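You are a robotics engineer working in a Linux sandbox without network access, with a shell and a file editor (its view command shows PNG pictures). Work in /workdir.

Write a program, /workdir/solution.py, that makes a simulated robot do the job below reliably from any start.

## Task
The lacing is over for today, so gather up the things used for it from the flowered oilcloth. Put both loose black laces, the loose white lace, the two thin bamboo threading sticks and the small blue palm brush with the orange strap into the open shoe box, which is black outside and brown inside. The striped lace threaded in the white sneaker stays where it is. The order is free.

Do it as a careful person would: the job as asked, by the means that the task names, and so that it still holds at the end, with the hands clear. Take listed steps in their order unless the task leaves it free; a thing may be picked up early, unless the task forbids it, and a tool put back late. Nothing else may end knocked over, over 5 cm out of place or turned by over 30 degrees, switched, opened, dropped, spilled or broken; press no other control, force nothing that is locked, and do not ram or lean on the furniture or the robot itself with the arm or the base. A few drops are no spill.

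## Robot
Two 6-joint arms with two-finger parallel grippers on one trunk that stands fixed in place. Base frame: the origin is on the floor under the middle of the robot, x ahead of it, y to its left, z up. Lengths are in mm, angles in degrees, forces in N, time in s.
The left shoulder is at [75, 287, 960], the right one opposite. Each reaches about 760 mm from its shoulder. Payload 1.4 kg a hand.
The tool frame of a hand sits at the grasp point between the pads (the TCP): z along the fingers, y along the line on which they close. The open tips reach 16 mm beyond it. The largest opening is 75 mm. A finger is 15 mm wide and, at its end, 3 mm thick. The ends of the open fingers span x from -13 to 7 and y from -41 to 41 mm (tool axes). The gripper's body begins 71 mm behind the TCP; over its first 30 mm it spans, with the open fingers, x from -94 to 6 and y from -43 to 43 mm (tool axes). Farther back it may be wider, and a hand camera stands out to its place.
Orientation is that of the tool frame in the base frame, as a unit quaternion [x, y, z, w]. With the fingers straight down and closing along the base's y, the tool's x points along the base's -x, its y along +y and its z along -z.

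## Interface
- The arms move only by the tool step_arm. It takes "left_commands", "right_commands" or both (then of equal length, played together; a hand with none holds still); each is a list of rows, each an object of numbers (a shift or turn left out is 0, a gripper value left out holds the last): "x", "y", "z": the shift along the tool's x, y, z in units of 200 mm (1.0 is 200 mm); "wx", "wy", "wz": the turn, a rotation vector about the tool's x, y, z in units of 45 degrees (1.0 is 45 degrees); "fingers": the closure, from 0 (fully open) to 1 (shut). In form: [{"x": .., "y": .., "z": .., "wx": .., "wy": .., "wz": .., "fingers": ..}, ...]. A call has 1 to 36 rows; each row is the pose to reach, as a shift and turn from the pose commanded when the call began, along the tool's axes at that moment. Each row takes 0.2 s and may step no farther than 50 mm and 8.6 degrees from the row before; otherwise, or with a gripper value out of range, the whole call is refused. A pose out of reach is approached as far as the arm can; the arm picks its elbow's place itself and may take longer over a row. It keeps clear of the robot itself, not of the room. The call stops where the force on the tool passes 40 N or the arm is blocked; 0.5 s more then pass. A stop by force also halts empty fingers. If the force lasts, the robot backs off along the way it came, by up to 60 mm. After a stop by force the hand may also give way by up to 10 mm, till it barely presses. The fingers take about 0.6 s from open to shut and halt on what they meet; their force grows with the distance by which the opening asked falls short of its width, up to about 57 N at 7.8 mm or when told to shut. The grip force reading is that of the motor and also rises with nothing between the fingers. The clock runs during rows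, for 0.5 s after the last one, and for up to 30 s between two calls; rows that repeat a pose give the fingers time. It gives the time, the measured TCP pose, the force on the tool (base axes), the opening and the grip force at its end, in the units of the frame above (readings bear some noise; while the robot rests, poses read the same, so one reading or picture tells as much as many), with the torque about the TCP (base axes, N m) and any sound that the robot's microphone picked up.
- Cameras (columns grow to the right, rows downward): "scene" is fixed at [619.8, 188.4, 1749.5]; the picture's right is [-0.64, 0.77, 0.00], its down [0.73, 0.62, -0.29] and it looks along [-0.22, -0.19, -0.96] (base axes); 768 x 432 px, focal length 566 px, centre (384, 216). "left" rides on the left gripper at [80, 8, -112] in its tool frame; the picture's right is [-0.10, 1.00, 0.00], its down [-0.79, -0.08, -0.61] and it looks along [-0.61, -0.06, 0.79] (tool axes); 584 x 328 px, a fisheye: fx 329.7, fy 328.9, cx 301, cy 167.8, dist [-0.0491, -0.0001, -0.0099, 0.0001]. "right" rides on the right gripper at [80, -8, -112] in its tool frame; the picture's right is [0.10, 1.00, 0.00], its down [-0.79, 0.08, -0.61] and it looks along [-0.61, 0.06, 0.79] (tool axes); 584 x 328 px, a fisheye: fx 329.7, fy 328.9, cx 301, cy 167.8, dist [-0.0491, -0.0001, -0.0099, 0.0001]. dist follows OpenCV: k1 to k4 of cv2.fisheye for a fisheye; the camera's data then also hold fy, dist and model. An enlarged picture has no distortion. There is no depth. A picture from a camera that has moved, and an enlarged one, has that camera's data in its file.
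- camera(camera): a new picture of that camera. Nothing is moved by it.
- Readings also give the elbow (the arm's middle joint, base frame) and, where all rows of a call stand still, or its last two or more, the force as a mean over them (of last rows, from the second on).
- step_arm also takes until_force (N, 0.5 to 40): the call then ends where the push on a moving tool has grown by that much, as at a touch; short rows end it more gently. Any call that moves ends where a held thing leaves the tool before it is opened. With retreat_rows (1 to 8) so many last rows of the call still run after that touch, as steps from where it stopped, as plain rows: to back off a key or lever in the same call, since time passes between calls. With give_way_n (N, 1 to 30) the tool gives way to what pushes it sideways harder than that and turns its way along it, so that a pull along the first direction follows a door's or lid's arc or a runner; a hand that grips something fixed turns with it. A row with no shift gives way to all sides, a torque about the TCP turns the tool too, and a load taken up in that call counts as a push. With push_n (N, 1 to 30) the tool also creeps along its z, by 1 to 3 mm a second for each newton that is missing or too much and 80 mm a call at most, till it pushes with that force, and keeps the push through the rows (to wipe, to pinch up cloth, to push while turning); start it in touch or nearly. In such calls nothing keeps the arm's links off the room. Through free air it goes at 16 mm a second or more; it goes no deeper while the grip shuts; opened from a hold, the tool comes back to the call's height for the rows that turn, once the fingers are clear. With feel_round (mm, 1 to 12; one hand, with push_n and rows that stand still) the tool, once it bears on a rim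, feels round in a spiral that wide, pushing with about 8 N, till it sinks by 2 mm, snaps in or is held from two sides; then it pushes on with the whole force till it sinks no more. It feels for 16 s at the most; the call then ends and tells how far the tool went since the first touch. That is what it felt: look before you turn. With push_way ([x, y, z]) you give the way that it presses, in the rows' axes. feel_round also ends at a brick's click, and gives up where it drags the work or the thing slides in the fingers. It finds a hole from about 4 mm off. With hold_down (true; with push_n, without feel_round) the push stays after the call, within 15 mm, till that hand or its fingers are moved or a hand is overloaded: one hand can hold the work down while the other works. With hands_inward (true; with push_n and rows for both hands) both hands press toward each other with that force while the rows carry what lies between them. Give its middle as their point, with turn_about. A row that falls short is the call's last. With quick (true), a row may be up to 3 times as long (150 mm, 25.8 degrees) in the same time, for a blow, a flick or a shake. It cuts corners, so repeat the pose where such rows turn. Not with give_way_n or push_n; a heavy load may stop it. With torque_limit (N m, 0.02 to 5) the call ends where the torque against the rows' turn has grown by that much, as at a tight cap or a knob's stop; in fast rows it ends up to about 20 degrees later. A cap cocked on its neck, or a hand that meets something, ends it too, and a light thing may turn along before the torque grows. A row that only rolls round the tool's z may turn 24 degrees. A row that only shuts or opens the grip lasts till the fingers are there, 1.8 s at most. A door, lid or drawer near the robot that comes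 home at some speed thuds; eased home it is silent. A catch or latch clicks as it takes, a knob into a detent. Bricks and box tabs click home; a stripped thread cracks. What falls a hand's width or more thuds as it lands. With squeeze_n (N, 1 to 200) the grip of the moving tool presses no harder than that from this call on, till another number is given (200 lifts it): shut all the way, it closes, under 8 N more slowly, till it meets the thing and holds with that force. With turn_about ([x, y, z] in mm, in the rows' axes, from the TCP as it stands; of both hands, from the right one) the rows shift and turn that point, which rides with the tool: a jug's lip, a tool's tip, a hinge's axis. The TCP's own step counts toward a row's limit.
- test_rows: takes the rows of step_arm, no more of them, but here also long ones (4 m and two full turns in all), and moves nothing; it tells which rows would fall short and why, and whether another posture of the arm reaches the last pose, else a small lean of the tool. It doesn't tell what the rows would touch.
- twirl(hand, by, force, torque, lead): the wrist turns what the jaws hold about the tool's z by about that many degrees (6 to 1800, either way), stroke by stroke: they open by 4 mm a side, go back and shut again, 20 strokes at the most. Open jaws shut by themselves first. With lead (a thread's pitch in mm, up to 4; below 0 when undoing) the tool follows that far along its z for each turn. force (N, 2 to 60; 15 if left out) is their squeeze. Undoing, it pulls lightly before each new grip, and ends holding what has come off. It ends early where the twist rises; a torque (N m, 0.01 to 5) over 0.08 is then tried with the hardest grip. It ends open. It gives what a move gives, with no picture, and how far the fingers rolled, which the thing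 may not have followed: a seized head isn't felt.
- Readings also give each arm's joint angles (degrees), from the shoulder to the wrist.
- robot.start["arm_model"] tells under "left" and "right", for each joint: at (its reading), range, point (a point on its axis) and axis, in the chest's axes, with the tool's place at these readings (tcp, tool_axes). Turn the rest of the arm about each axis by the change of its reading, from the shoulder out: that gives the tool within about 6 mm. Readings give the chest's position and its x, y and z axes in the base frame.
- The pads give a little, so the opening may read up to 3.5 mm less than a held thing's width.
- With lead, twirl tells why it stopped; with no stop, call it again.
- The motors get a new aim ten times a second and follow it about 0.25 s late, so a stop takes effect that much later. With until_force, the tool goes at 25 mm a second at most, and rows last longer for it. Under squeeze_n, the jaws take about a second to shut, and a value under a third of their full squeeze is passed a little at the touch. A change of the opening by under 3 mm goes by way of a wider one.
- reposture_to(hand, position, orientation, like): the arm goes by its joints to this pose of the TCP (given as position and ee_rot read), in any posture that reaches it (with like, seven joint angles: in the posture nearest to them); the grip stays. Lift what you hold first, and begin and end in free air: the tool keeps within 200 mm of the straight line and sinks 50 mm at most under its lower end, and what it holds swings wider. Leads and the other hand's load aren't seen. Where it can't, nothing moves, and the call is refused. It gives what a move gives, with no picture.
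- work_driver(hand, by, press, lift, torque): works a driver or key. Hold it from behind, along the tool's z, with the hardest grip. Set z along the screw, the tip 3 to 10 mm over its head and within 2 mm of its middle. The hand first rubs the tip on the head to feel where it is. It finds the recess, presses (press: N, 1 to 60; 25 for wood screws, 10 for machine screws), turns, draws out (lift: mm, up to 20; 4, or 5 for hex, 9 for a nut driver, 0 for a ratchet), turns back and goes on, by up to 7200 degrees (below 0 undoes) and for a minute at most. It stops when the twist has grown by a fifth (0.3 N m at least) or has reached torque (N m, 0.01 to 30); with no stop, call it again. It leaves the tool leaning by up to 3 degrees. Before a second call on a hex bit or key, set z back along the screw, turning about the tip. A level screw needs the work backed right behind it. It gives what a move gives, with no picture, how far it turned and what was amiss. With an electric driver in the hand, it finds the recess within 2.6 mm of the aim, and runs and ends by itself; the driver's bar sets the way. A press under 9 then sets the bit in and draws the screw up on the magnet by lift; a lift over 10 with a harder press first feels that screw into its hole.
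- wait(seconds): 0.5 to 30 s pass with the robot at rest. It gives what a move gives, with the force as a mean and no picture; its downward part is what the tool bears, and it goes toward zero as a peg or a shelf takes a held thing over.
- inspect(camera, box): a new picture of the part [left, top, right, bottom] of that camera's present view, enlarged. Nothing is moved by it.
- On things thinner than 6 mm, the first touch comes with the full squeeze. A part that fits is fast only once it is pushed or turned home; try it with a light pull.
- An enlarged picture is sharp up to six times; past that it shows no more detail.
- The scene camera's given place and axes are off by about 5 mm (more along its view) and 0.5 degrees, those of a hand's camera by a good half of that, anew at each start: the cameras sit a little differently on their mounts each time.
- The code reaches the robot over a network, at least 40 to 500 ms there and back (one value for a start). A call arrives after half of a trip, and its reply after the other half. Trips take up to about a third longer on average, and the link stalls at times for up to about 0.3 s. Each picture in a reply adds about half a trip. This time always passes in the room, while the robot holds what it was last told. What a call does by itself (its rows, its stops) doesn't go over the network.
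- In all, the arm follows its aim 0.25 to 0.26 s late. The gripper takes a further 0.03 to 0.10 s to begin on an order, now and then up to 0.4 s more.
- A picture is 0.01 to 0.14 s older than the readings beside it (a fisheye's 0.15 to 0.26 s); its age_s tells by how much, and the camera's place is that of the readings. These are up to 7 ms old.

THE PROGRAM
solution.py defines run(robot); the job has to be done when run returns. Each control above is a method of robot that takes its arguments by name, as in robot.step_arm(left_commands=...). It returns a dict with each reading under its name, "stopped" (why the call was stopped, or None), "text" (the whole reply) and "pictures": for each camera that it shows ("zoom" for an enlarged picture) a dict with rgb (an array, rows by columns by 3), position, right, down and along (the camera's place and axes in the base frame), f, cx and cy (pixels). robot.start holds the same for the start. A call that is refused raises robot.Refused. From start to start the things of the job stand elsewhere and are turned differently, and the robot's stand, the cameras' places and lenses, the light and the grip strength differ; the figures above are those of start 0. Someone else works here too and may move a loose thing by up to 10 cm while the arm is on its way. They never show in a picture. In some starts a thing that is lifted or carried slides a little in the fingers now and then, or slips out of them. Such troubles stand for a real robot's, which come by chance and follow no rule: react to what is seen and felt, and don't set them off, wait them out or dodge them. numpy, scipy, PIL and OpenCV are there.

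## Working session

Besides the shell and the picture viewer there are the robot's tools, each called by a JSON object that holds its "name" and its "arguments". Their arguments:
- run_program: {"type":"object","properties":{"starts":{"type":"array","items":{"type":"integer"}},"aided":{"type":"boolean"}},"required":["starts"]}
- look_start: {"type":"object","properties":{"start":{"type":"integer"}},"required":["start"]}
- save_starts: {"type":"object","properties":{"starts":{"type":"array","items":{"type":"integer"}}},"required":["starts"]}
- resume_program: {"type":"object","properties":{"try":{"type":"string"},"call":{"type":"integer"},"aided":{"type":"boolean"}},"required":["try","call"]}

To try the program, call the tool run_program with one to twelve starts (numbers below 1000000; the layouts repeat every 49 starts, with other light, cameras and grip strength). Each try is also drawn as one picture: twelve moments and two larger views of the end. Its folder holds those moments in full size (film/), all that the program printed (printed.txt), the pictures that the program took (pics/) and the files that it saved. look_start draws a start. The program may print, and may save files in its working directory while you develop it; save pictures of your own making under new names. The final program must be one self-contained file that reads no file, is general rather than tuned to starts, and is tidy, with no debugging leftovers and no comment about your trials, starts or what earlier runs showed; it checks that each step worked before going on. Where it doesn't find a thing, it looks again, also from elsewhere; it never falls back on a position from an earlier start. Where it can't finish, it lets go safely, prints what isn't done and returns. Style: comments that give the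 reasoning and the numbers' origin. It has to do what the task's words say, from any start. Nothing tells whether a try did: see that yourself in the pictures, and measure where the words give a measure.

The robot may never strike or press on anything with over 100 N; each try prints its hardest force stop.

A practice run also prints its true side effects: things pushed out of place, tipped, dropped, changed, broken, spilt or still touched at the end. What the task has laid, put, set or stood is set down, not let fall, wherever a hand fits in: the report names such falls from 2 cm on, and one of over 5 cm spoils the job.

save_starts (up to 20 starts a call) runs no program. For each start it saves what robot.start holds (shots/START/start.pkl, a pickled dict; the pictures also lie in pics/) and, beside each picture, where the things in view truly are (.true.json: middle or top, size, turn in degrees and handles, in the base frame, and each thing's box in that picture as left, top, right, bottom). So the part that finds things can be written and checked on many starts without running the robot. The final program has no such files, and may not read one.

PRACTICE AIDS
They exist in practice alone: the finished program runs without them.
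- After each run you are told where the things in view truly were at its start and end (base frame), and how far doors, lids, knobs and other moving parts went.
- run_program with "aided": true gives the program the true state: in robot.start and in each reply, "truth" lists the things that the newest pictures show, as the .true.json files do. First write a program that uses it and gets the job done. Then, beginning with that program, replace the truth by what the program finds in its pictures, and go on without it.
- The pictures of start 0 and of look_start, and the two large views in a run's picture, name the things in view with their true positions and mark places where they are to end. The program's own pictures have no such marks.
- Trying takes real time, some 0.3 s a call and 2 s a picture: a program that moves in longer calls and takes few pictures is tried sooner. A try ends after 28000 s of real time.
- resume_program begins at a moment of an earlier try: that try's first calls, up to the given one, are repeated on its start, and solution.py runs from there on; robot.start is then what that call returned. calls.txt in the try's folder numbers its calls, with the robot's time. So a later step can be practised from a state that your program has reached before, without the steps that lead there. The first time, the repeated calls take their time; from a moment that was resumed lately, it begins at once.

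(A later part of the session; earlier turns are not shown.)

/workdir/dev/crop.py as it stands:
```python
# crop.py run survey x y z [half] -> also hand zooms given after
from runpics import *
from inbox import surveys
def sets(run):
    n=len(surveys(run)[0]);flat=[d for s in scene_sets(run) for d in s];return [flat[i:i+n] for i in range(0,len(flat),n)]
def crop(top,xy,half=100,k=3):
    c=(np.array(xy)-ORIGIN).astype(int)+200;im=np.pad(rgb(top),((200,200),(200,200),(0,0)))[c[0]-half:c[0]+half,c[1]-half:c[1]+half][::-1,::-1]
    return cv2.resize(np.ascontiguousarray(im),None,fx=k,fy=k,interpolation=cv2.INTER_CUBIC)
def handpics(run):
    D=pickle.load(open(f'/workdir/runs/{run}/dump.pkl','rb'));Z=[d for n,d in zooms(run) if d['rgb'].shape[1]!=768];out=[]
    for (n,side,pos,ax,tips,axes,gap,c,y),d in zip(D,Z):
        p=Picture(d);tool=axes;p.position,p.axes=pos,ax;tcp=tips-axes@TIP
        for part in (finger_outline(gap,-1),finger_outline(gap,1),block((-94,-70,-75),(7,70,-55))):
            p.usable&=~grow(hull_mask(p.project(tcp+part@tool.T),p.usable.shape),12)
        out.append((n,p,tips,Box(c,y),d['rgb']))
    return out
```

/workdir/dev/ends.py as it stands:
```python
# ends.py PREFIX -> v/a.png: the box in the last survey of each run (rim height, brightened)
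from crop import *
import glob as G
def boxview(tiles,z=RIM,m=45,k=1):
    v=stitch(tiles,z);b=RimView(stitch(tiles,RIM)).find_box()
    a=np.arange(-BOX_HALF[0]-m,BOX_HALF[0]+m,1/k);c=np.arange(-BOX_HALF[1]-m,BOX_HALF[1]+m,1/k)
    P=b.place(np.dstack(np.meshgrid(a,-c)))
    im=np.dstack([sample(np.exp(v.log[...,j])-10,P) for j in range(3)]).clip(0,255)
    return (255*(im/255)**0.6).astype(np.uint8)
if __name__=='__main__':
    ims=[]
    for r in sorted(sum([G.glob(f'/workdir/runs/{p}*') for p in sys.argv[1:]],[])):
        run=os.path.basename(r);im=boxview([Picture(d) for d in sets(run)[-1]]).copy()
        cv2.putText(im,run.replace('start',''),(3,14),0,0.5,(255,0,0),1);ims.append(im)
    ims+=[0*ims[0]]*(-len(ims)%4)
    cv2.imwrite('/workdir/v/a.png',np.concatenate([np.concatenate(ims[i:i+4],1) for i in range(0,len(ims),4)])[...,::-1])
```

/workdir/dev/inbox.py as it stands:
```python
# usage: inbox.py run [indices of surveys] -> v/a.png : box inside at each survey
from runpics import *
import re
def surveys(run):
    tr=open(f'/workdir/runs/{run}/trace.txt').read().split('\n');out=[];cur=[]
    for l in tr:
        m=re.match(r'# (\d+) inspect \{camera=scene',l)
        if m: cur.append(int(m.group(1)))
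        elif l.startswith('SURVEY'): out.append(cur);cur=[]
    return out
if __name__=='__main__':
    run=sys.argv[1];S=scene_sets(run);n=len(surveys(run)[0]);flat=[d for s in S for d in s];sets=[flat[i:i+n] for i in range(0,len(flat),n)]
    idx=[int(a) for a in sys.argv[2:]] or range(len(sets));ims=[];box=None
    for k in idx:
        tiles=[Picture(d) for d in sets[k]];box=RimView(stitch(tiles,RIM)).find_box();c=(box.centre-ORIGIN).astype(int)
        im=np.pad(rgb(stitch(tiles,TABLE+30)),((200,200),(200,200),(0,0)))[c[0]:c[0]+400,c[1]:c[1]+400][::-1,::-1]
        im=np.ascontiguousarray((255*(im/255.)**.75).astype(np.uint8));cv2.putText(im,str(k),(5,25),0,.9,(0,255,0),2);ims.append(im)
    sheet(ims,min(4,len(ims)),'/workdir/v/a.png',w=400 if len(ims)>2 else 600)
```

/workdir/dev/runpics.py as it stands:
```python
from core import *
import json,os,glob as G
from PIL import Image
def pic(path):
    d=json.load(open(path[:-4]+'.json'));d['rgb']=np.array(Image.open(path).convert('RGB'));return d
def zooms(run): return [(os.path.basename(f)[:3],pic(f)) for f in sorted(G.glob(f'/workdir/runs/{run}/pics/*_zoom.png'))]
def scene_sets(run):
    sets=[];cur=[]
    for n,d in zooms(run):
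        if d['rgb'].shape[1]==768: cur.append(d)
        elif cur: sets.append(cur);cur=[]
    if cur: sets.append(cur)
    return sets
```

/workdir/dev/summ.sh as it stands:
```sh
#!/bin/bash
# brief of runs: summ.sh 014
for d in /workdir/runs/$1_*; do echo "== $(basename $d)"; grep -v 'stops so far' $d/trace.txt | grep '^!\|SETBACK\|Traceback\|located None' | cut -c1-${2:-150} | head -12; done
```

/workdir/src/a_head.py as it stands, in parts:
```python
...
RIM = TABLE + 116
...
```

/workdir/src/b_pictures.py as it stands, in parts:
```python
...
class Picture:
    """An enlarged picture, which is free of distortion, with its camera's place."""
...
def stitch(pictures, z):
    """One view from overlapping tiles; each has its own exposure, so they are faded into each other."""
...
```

{"name": "run_program", "arguments": {"starts": [22,12,32,25,26,27,29,30,31,33,35,36]}}

```text
start 22: the program ran to its end; ended at 613 s after 331 calls; force stops 0; side effects: none; picture: runs/022_start22/film.png
truly, at the start (base frame, mm): black lace middle [370.0, 271.0, 725.0]; shoe box middle [458.0, 17.0, 778.0], turned -180.0 degrees; black lace middle [495.0, 275.0, 725.0]; bamboo lacing stick middle [486.0, -147.0, 722.0], turned 21.0 degrees; short bamboo stick middle [345.0, 144.0, 722.0], turned 178.0 degrees; white lace middle [369.0, -253.0, 727.0]; blue palm brush middle [522.0, -268.0, 734.0], turned -1.0 degrees
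truly, at the end (base frame, mm): black lace middle [542.0, -15.0, 731.0]; shoe box middle [458.0, 17.0, 778.0], turned -180.0 degrees; black lace middle [521.0, -15.0, 733.0]; bamboo lacing stick middle [501.0, 25.0, 726.0], turned 15.0 degrees; short bamboo stick middle [492.0, -30.0, 736.0], turned -158.0 degrees; white lace middle [444.0, 62.0, 732.0]; blue palm brush middle [378.0, 14.0, 738.0], turned -2.0 degrees
All six things are in the box.

start 12: the program ran to its end; ended at 635 s after 324 calls; force stops 0; side effects: none; picture: runs/022_start12/film.png
truly, at the start (base frame, mm): black lace middle [320.0, 321.0, 725.0]; shoe box middle [393.0, 44.0, 778.0], turned 177.0 degrees; black lace middle [445.0, 325.0, 725.0]; bamboo lacing stick middle [339.0, -115.0, 722.0], turned -7.0 degrees; short bamboo stick middle [319.0, 194.0, 722.0], turned 162.0 degrees; white lace middle [319.0, -203.0, 727.0]; blue palm brush middle [508.0, -129.0, 735.0], turned -48.0 degrees
truly, at the end (base frame, mm): black lace middle [461.0, 13.0, 728.0]; shoe box middle [393.0, 54.0, 778.0], turned 177.0 degrees; black lace middle [458.0, 26.0, 737.0]; bamboo lacing stick middle [445.0, 114.0, 726.0], turned -11.0 degrees; short bamboo stick middle [473.0, 22.0, 733.0], turned 172.0 degrees; white lace middle [296.0, 53.0, 731.0]; blue palm brush middle [379.0, 51.0, 738.0], turned 4.0 degrees
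All six things are in the box.

start 32: the program ran to its end; ended at 588 s after 366 calls; force stops 0; side effects: none; picture: runs/022_start32/film.png
truly, at the start (base frame, mm): black lace middle [420.0, 271.0, 725.0]; shoe box middle [484.0, -4.0, 778.0], turned 166.0 degrees; black lace middle [545.0, 275.0, 725.0]; bamboo lacing stick middle [557.0, -168.0, 722.0], turned 164.0 degrees; short bamboo stick middle [443.0, 157.0, 722.0], turned 5.0 degrees; white lace middle [419.0, -252.0, 727.0]; blue palm brush middle [614.0, -257.0, 734.0], turned 108.0 degrees
truly, at the end (base frame, mm): black lace middle [557.0, 15.0, 730.0]; shoe box middle [484.0, -4.0, 778.0], turned 166.0 degrees; black lace middle [579.0, 1.0, 736.0]; bamboo lacing stick middle [448.0, 36.0, 726.0], turned -30.0 degrees; short bamboo stick middle [400.0, -58.0, 726.0], turned -23.0 degrees; white lace middle [391.0, 15.0, 732.0]; blue palm brush middle [510.0, -29.0, 738.0], turned 153.0 degrees
All six things are in the box.

start 25: the program ran to its end; ended at 1508 s after 683 calls; force stops 0; side effects: none; picture: runs/022_start25/film.png
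truly, at the start (base frame, mm): black lace middle [370.0, 271.0, 725.0]; shoe box middle [447.0, -25.0, 778.0], turned -5.0 degrees; black lace middle [495.0, 275.0, 725.0]; bamboo lacing stick middle [410.0, -165.0, 722.0], turned -180.0 degrees; short bamboo stick middle [388.0, 159.0, 722.0], turned -173.0 degrees; white lace middle [369.0, -253.0, 727.0]; blue palm brush middle [530.0, -284.0, 734.0], turned 5.0 degrees
truly, at the end (base frame, mm): black lace middle [509.0, -33.0, 736.0]; shoe box middle [447.0, -25.0, 778.0], turned -5.0 degrees; black lace middle [392.0, -59.0, 738.0]; bamboo lacing stick middle [452.0, 28.0, 726.0], turned 176.0 degrees; short bamboo stick middle [335.0, -25.0, 726.0], turned -139.0 degrees; white lace middle [544.0, -41.0, 730.0]; blue palm brush middle [444.0, -24.0, 738.0], turned -3.0 degrees
Not set down in the box: 1 x black lace

start 26: the program ran to its end; ended at 642 s after 357 calls; force stops 0; side effects: none; picture: runs/022_start26/film.png
truly, at the start (base frame, mm): black lace middle [370.0, 271.0, 725.0]; shoe box middle [415.0, 10.0, 778.0], turned -180.0 degrees; black lace middle [495.0, 275.0, 725.0]; bamboo lacing stick middle [462.0, -119.0, 722.0], turned -9.0 degrees; short bamboo stick middle [389.0, 198.0, 722.0], turned 13.0 degrees; white lace middle [369.0, -252.0, 727.0]; blue palm brush middle [482.0, -287.0, 734.0], turned -62.0 degrees
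truly, at the end (base frame, mm): black lace middle [496.0, 19.0, 740.0]; shoe box middle [415.0, 10.0, 778.0], turned -180.0 degrees; black lace middle [339.0, -23.0, 736.0]; bamboo lacing stick middle [384.0, 67.0, 726.0], turned 6.0 degrees; short bamboo stick middle [338.0, -28.0, 737.0], turned 31.0 degrees; white lace middle [505.0, -3.0, 731.0]; blue palm brush middle [423.0, 8.0, 738.0], turned -177.0 degrees
All six things are in the box.

start 27: the program ran to its end; ended at 709 s after 406 calls; force stops 0; side effects: none; picture: runs/022_start27/film.png
truly, at the start (base frame, mm): black lace middle [370.0, 271.0, 725.0]; shoe box middle [454.0, -44.0, 778.0], turned -171.0 degrees; black lace middle [495.0, 275.0, 725.0]; bamboo lacing stick middle [409.0, -199.0, 722.0], turned 7.0 degrees; short bamboo stick middle [385.0, 185.0, 722.0], turned 25.0 degrees; white lace middle [369.0, -253.0, 727.0]; blue palm brush middle [575.0, -281.0, 735.0], turned -136.0 degrees
truly, at the end (base frame, mm): black lace middle [371.0, -60.0, 735.0]; shoe box middle [454.0, -44.0, 778.0], turned -172.0 degrees; black lace middle [398.0, -81.0, 739.0]; bamboo lacing stick middle [417.0, 8.0, 726.0], turned 4.0 degrees; short bamboo stick middle [388.0, -99.0, 735.0], turned 43.0 degrees; white lace middle [356.0, -38.0, 730.0]; blue palm brush middle [478.0, -39.0, 738.0], turned -173.0 degrees
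Trying again: the fingers missed the lace over the rim.
Trying again: the fingers missed the lace over the rim.
All six things are in the box.

start 29: the program ran to its end; ended at 560 s after 324 calls; force stops 0; side effects: none; picture: runs/022_start29/film.png
truly, at the start (base frame, mm): black lace middle [370.0, 321.0, 725.0]; shoe box middle [439.0, 29.0, 778.0], turned -159.0 degrees; black lace middle [495.0, 325.0, 725.0]; bamboo lacing stick middle [439.0, -140.0, 722.0], turned 1.0 degrees; short bamboo stick middle [450.0, 220.0, 722.0], turned -179.0 degrees; white lace middle [369.0, -203.0, 727.0]; blue palm brush middle [583.0, -237.0, 735.0], turned 71.0 degrees
truly, at the end (base frame, mm): black lace middle [524.0, 88.0, 737.0]; shoe box middle [439.0, 29.0, 778.0], turned -159.0 degrees; black lace middle [458.0, 21.0, 737.0]; bamboo lacing stick middle [512.0, 49.0, 726.0], turned 125.0 degrees; short bamboo stick middle [482.0, -7.0, 730.0], turned -132.0 degrees; white lace middle [460.0, 51.0, 730.0]; blue palm brush middle [388.0, 42.0, 738.0], turned 109.0 degrees
All six things are in the box.

start 30: the program ran to its end; ended at 603 s after 383 calls; force stops 0; side effects: none; picture: runs/022_start30/film.png
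truly, at the start (base frame, mm): black lace middle [370.0, 271.0, 725.0]; shoe box middle [444.0, 61.0, 778.0], turned 4.0 degrees; black lace middle [495.0, 275.0, 725.0]; bamboo lacing stick middle [389.0, -103.0, 722.0], turned 2.0 degrees; short bamboo stick middle [380.0, 175.0, 722.0], turned -180.0 degrees; white lace middle [369.0, -253.0, 727.0]; blue palm brush middle [546.0, -190.0, 735.0], turned -125.0 degrees
truly, at the end (base frame, mm): black lace middle [357.0, 61.0, 735.0]; shoe box middle [445.0, 60.0, 778.0], turned 4.0 degrees; black lace middle [384.0, 36.0, 740.0]; bamboo lacing stick middle [391.0, 102.0, 744.0], turned -29.0 degrees; short bamboo stick middle [357.0, 3.0, 733.0], turned -139.0 degrees; white lace middle [389.0, 15.0, 731.0]; blue palm brush middle [461.0, 72.0, 738.0], turned -179.0 degrees
All six things are in the box.

start 31: the program ran to its end; ended at 543 s after 333 calls; force stops 0; side effects: none; picture: runs/022_start31/film.png
truly, at the start (base frame, mm): black lace middle [320.0, 271.0, 725.0]; shoe box middle [361.0, 43.0, 778.0], turned -1.0 degrees; black lace middle [445.0, 275.0, 725.0]; bamboo lacing stick middle [460.0, -158.0, 722.0], turned -153.0 degrees; short bamboo stick middle [346.0, 181.0, 722.0], turned 27.0 degrees; white lace middle [319.0, -252.0, 727.0]; blue palm brush middle [526.0, -289.0, 735.0], turned -107.0 degrees
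truly, at the end (base frame, mm): black lace middle [286.0, 65.0, 732.0]; shoe box middle [361.0, 43.0, 778.0], turned -1.0 degrees; black lace middle [287.0, 78.0, 738.0]; bamboo lacing stick middle [329.0, -20.0, 726.0], turned -173.0 degrees; short bamboo stick middle [295.0, 93.0, 743.0], turned -18.0 degrees; white lace middle [284.0, 37.0, 731.0]; blue palm brush middle [375.0, 41.0, 738.0], turned 177.0 degrees
All six things are in the box.

start 33: the program ran to its end; ended at 717 s after 335 calls; force stops 0; side effects: none; picture: runs/022_start33/film.png
truly, at the start (base frame, mm): black lace middle [320.0, 221.0, 725.0]; shoe box middle [397.0, -56.0, 778.0], turned -174.0 degrees; black lace middle [445.0, 225.0, 725.0]; bamboo lacing stick middle [348.0, -199.0, 722.0], turned -174.0 degrees; short bamboo stick middle [371.0, 82.0, 722.0], turned 172.0 degrees; white lace middle [319.0, -302.0, 727.0]; blue palm brush middle [474.0, -256.0, 734.0], turned 107.0 degrees
truly, at the end (base frame, mm): black lace middle [473.0, -18.0, 731.0]; shoe box middle [397.0, -56.0, 778.0], turned -174.0 degrees; black lace middle [465.0, -14.0, 739.0]; bamboo lacing stick middle [442.0, -109.0, 728.0], turned -175.0 degrees; short bamboo stick middle [490.0, -78.0, 726.0], turned 144.0 degrees; white lace middle [307.0, -71.0, 734.0]; blue palm brush middle [383.0, -58.0, 738.0], turned -175.0 degrees
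All six things are in the box.

start 35: the program ran to its end; ended at 580 s after 345 calls; force stops 0; side effects: none; picture: runs/022_start35/film.png
truly, at the start (base frame, mm): black lace middle [370.0, 271.0, 725.0]; shoe box middle [415.0, 10.0, 778.0], turned 180.0 degrees; black lace middle [495.0, 275.0, 725.0]; bamboo lacing stick middle [361.0, -148.0, 722.0], turned -34.0 degrees; short bamboo stick middle [355.0, 163.0, 722.0], turned 156.0 degrees; white lace middle [369.0, -253.0, 727.0]; blue palm brush middle [572.0, -284.0, 735.0], turned -19.0 degrees
truly, at the end (base frame, mm): black lace middle [342.0, 34.0, 734.0]; shoe box middle [415.0, 10.0, 778.0], turned -180.0 degrees; black lace middle [357.0, 3.0, 734.0]; bamboo lacing stick middle [381.0, 57.0, 726.0], turned 1.0 degrees; short bamboo stick middle [340.0, -28.0, 726.0], turned 30.0 degrees; white lace middle [335.0, 1.0, 731.0]; blue palm brush middle [460.0, 11.0, 738.0], turned 0.0 degrees
All six things are in the box.

start 36: the program ran to its end; ended at 615 s after 349 calls; force stops 0; side effects: none; picture: runs/022_start36/film.png
truly, at the start (base frame, mm): black lace middle [320.0, 221.0, 725.0]; shoe box middle [365.0, -40.0, 778.0], turned -180.0 degrees; black lace middle [445.0, 225.0, 725.0]; bamboo lacing stick middle [468.0, -259.0, 722.0], turned -8.0 degrees; short bamboo stick middle [312.0, 106.0, 722.0], turned -31.0 degrees; white lace middle [319.0, -302.0, 727.0]; blue palm brush middle [423.0, -330.0, 734.0], turned 99.0 degrees
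truly, at the end (base frame, mm): black lace middle [469.0, -16.0, 735.0]; shoe box middle [365.0, -40.0, 778.0], turned -180.0 degrees; black lace middle [429.0, 11.0, 734.0]; bamboo lacing stick middle [413.0, -100.0, 726.0], turned -8.0 degrees; short bamboo stick middle [440.0, -46.0, 726.0], turned -32.0 degrees; white lace middle [464.0, -48.0, 732.0]; blue palm brush middle [350.0, -40.0, 738.0], turned 1.0 degrees
All six things are in the box.
```

```bash
cd /workdir/dev; python3 ends.py 022; ./summ.sh 022 | grep -v 'located None'; grep -v '^#\|^~' ../runs/022_start25/trace.txt | grep 'things\|FETCH\|tails' | cut -c1-210 | head -14;  grep -v '^#\|^~' ../runs/022_start27/trace.txt | grep -B8 -A1 'tails (\[' | cut -c1-130 | head -36
```

```text
== 022_start12
== 022_start22
== 022_start25
SETBACK held the left hand's camera does not find the cloth's print
SETBACK held the left hand's camera does not find the cloth's print
== 022_start26
== 022_start27
SETBACK the fingers missed the lace over the rim
SETBACK the fingers missed the lace over the rim
== 022_start29
== 022_start30
== 022_start31
== 022_start32
! 104  (right hand out of reach, approached as far as the arm can: row 2 (row 2: joint 4 at its end (1 is at the shoulder); short by 10.0 mm and 1.0 d
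SETBACK held the right arm stopped: short of its goal
== 022_start33
== 022_start35
== 022_start36
  things ((blue palm brush [ 534.2 -298.2] 3668 True 83 0) (white lace [ 372.4 -263.7] 1853 True 0 0) (black lace [486.  250.1] 3183 True 0 0) (black lace [361. 265.] 2905 True 0 0) (bamboo stick [ 413.4 -178.7
FETCH blue palm brush [ 534.2 -298.2] {hand=right tips=[ 534.2 -298.3  720. ] gap=75 cost=3.5 yaw=4.63 pitch=5 lean=0 floor=720.52} None
  things ((white lace [ 372.5 -263.8] 1855 True 0 0) (black lace [484.4 246.6] 3661 True 0 0) (black lace [362.5 262.3] 3242 True 0 0) (bamboo stick [ 414.7 -178.7] 515 True 169 144.28) (bamboo stick [392.  144
FETCH bamboo stick [ 414.7 -178.7] {hand=right tips=[ 414.7 -178.7  720. ] gap=18 cost=18.5 yaw=0.05 pitch=5 lean=5 floor=721.57} None
  things ((white lace [ 372.5 -263.7] 1851 True 0 0) (black lace [484.1 246.5] 3673 True 0 0) (black lace [362.5 262.2] 3245 True 0 0) (bamboo stick [392.  144.9] 344 True 112 99.5))
FETCH bamboo stick [392.  144.9] {hand=left tips=[392.  144.9 720. ] gap=18 cost=0 yaw=7.32 pitch=0 lean=0 floor=720} None
  things ((white lace [ 372.5 -263.7] 1851 True 0 0) (black lace [484.5 246.7] 3658 True 0 0) (black lace [362.7 262.2] 3237 True 0 0))
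FETCH white lace [ 372.5 -263.7] {hand=right tips=[ 377.7 -266.7  720. ] gap=75 cost=21.5 yaw=330 pitch=0 lean=0 floor=720} None
  things ((black lace [484.2 246.6] 3658 True 0 0) (black lace [362.4 262.2] 3252 True 0 0))
  tails ()
FETCH black lace [362.4 262.2] {hand=left tips=[372.3 260.8 720. ] gap=75 cost=39.54 yaw=315 pitch=0 lean=0 floor=720} None
  things ((black lace [486.6 235.8] 3627 True 0 0) (black lace [352.6 260.2] 2313 True 0 0))
  tails ([432.5  57.3])
FETCH lace over the rim [432.5  57.3] {hand=left tips=[433.5  69.3 824. ] gap=75 cost=24 yaw=85.17 pitch=0 lean=0 floor=824} None
  things ((black lace [492.8 245.5] 2752 True 0 0) (bamboo stick [393.4 177.4] 331 True 108 87.12))
   rim 9 [9 8] 0.67
   rim -81 [9 9] 0.48
   rim -171 [11 11] 0.9
   rim -261 [9 9] 0.15
  view [298.7  21.2 836. ] -171.43 {hand=right tips=[288.2  -3.  956.4] gap=75 cost=26.08 yaw=120 pitch=-5 lean=-10 floor=963.92}
  located [ 3.6 -0.1 -4.5  2.  -1.2 -3.4] tips [280.8  -0.5 955.7]
   rim -261 [10 10] 0.17
  tails ([298.7  21.2])
FETCH lace over the rim [298.7  21.2] {hand=right tips=[296.9  33.  824. ] gap=75 cost=24 yaw=-261.43 pitch=0 lean=0 floor=824} No
--
  things ((black lace [492.8 245.6] 2755 True 0 0) (bamboo stick [393.4 177.4] 332 True 108 87.33))
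   rim 8 [9 8] 0.64
   rim -82 [9 9] 0.44
   rim -172 [11 11] 0.92
   rim -262 [9 9] 0.16
  view [298.9  21.4 836. ] -171.51 {hand=right tips=[288.3  -2.8 956.4] gap=75 cost=26.1 yaw=120 pitch=-5 lean=-10 floor=963.92}
  located [ 3.9  0.1 -4.5  1.9 -1.2 -3.4] tips [285.4  -4.5 958.7]
   rim -262 [10 10] 0.18
  tails ([298.8  21.4])
FETCH lace over the rim [298.8  21.4] {hand=right tips=[318.8  36.6 824. ] gap=75 cost=35 yaw=-261.51 pitch=0 lean=0 floor=824} No
```

View /workdir/v/a.png

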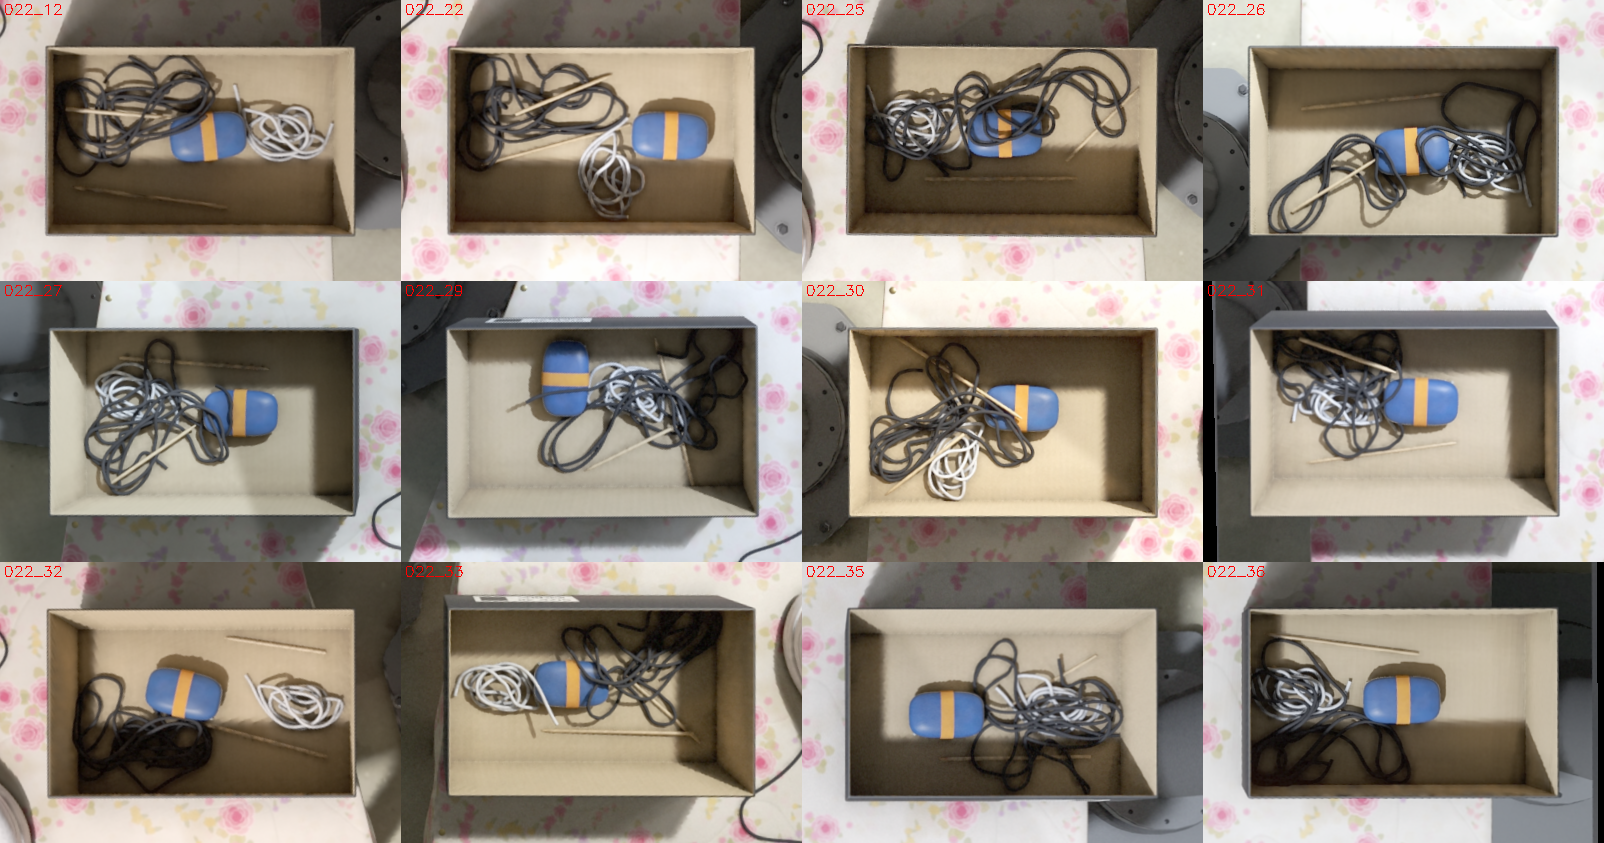

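```bash
cd /workdir/dev; grep -v '^#\|^~' ../runs/022_start25/trace.txt | grep -A200 'FETCH black' | grep 'things\|FETCH\|tails\|set \|SETBACK\|alongside\|top' | cut -c1-130 | grep -v 'things ()' | head -50; grep -v '^#\|^~' ../runs/022_start27/trace.txt | grep -A200 'FETCH black' | grep 'FETCH\|tails\|set \|SETBACK\|alongside\|top' | cut -c1-130 | head -30
cat > seq.py <<'E'
# seq.py RUN k0 k1: wide views round the box at surveys k0..k1
from crop import *
run=sys.argv[1];S=sets(run);ims=[];print(len(S))
for k in range(int(sys.argv[2]),min(int(sys.argv[3])+1,len(S))):
    v=stitch([Picture(d) for d in S[k]],RIM);im=rgb(v)[90:490,330:830][::-1,::-1];im=(255*(im/255)**.6).astype(np.uint8).copy();cv2.putText(im,str(k),(5,20),0,.7,(255,0,0),2);ims.append(im)
ims+=[0*ims[0]]*(-len(ims)%3)
cv2.imwrite(sys.argv[4] if len(sys.argv)>4 else '/workdir/v/a.png',np.concatenate([np.concatenate(ims[i:i+3],1) for i in range(0,len(ims),3)])[...,::-1])
E
python3 seq.py 022_start25 5 10; python3 seq.py 022_start27 4 9 /workdir/v/b.png
```

```text
FETCH black lace [362.4 262.2] {hand=left tips=[372.3 260.8 720. ] gap=75 cost=39.54 yaw=315 pitch=0 lean=0 floor=720} None
  top [ 451.7  -34.6 1236.9]
SETBACK held the left hand's camera does not find the cloth's print
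  top [ 453.   -37.3 1236.1]
SETBACK held the left hand's camera does not find the cloth's print
  top [ 451.2  -35.3 1235.2]
SETBACK held the left hand's camera does not find the cloth's print
  set False [371.7 260.8 735.1] [372.3 260.8 720. ] 4
  things ((black lace [486.6 235.8] 3627 True 0 0) (black lace [352.6 260.2] 2313 True 0 0))
  tails ([432.5  57.3])
FETCH lace over the rim [432.5  57.3] {hand=left tips=[433.5  69.3 824. ] gap=75 cost=24 yaw=85.17 pitch=0 lean=0 floor=824} None
  alongside [433.2  70.7 823. ] [433.5  69.3 824. ]
  top [ 450.7  -36.9 1235.3]
  set False [553.  -60.8 741.8] [554.  -61.8 726.9] 2.5
  set False [555.1 -62.4 740.7] [554.  -61.8 726.9] 0.9
  things ((black lace [496.7 251.8] 3001 True 0 0))
  tails ([452.8  55.4])
FETCH lace over the rim [452.8  55.4] {hand=left tips=[453.8  67.4 824. ] gap=75 cost=24 yaw=85.22 pitch=0 lean=0 floor=824} None
  alongside [455.   67.3 821.5] [453.8  67.4 824. ]
  top [ 453.2  -37.8 1231.1]
  set False [556.7 -64.8 741.7] [554.  -61.9 726.9] 2.6
  things ((black lace [496.7 252. ] 2979 True 0 0))
  tails ()
FETCH black lace [496.7 252. ] {hand=left tips=[500.1 257.3 720. ] gap=75 cost=60.98 yaw=75 pitch=0 lean=0 floor=720} None
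  top [ 452.1  -35.5 1234.2]
SETBACK held the left hand's camera does not find the cloth's print
  top [ 453.6  -37.3 1233. ]
SETBACK held the left hand's camera does not find the cloth's print
  top [ 454.6  -37.  1230.8]
SETBACK held the left hand's camera does not find the cloth's print
  set False [503.7 257.7 735.5] [500.1 257.3 720. ] 5.5
  things ((black lace [509.3 247.2] 2379 True 0 0))
  tails ()
FETCH black lace [509.3 247.2] {hand=left tips=[519.3 261.2 720. ] gap=75 cost=75.21 yaw=90 pitch=0 lean=0 floor=720} None
  top [ 451.6  -35.4 1234.5]
SETBACK held the left hand's camera does not find the cloth's print
  top [ 453.7  -36.6 1231.9]
SETBACK held the left hand's camera does not find the cloth's print
  top [ 453.6  -37.  1232.1]
SETBACK held the left hand's camera does not find the cloth's print
  set False [522.7 260.9 734.7] [519.3 261.2 720. ] 3.6
  things ((black lace [521.5 251.9] 3072 True 0 0))
  tails ()
  things ((black lace [528.4 254.1] 2764 True 0 0))
FETCH black lace [528.4 254.1] {hand=left tips=[513.2 274.7 720. ] gap=75 cost=77.9 yaw=255 pitch=0 lean=0 floor=720} None
  top [ 454.1  -34.  1232.4]
  set False [388.9 -81.4 742.4] [387.1 -79.8 726.7] 5.3
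  tails ()
FETCH black lace [366.  266.3] {hand=left tips=[373.  264.9 720. ] gap=61 cost=35.96 yaw=315 pitch=0 lean=0 floor=720} None
  top [ 463.2  -46.6 1232.5]
  set False [389.5 -81.4 741.1] [390.1 -82.4 726.7] 4
  tails ([298.7  21.2])
FETCH lace over the rim [298.7  21.2] {hand=right tips=[296.9  33.  824. ] gap=75 cost=24 yaw=-261.43 pitch=0 lean=0 floor=824} No
  alongside [296.1  32.1 822.9] [296.9  33.  824. ]
SETBACK the fingers missed the lace over the rim
  tails ([298.8  21.4])
FETCH lace over the rim [298.8  21.4] {hand=right tips=[318.8  36.6 824. ] gap=75 cost=35 yaw=-261.51 pitch=0 lean=0 floor=824} No
  alongside [317.8  35.5 821.3] [318.8  36.6 824. ]
SETBACK the fingers missed the lace over the rim
  tails ()
FETCH black lace [492.8 245.6] {hand=left tips=[500.6 251.7 720. ] gap=75 cost=49.2 yaw=75 pitch=0 lean=0 floor=720} None
  top [ 462.2  -46.3 1232.2]
  set False [391.9 -91.  737.4] [391.4 -90.7 723.5] 5.5
  tails ()
FETCH bamboo stick [393.2 177.3] {hand=left tips=[393.2 177.3 720. ] gap=18 cost=0 yaw=24.9 pitch=0 lean=0 floor=720} None
  set False [392.  -98.1 734.9] [392.6 -98.7 728.5] 2.6
11
9
```

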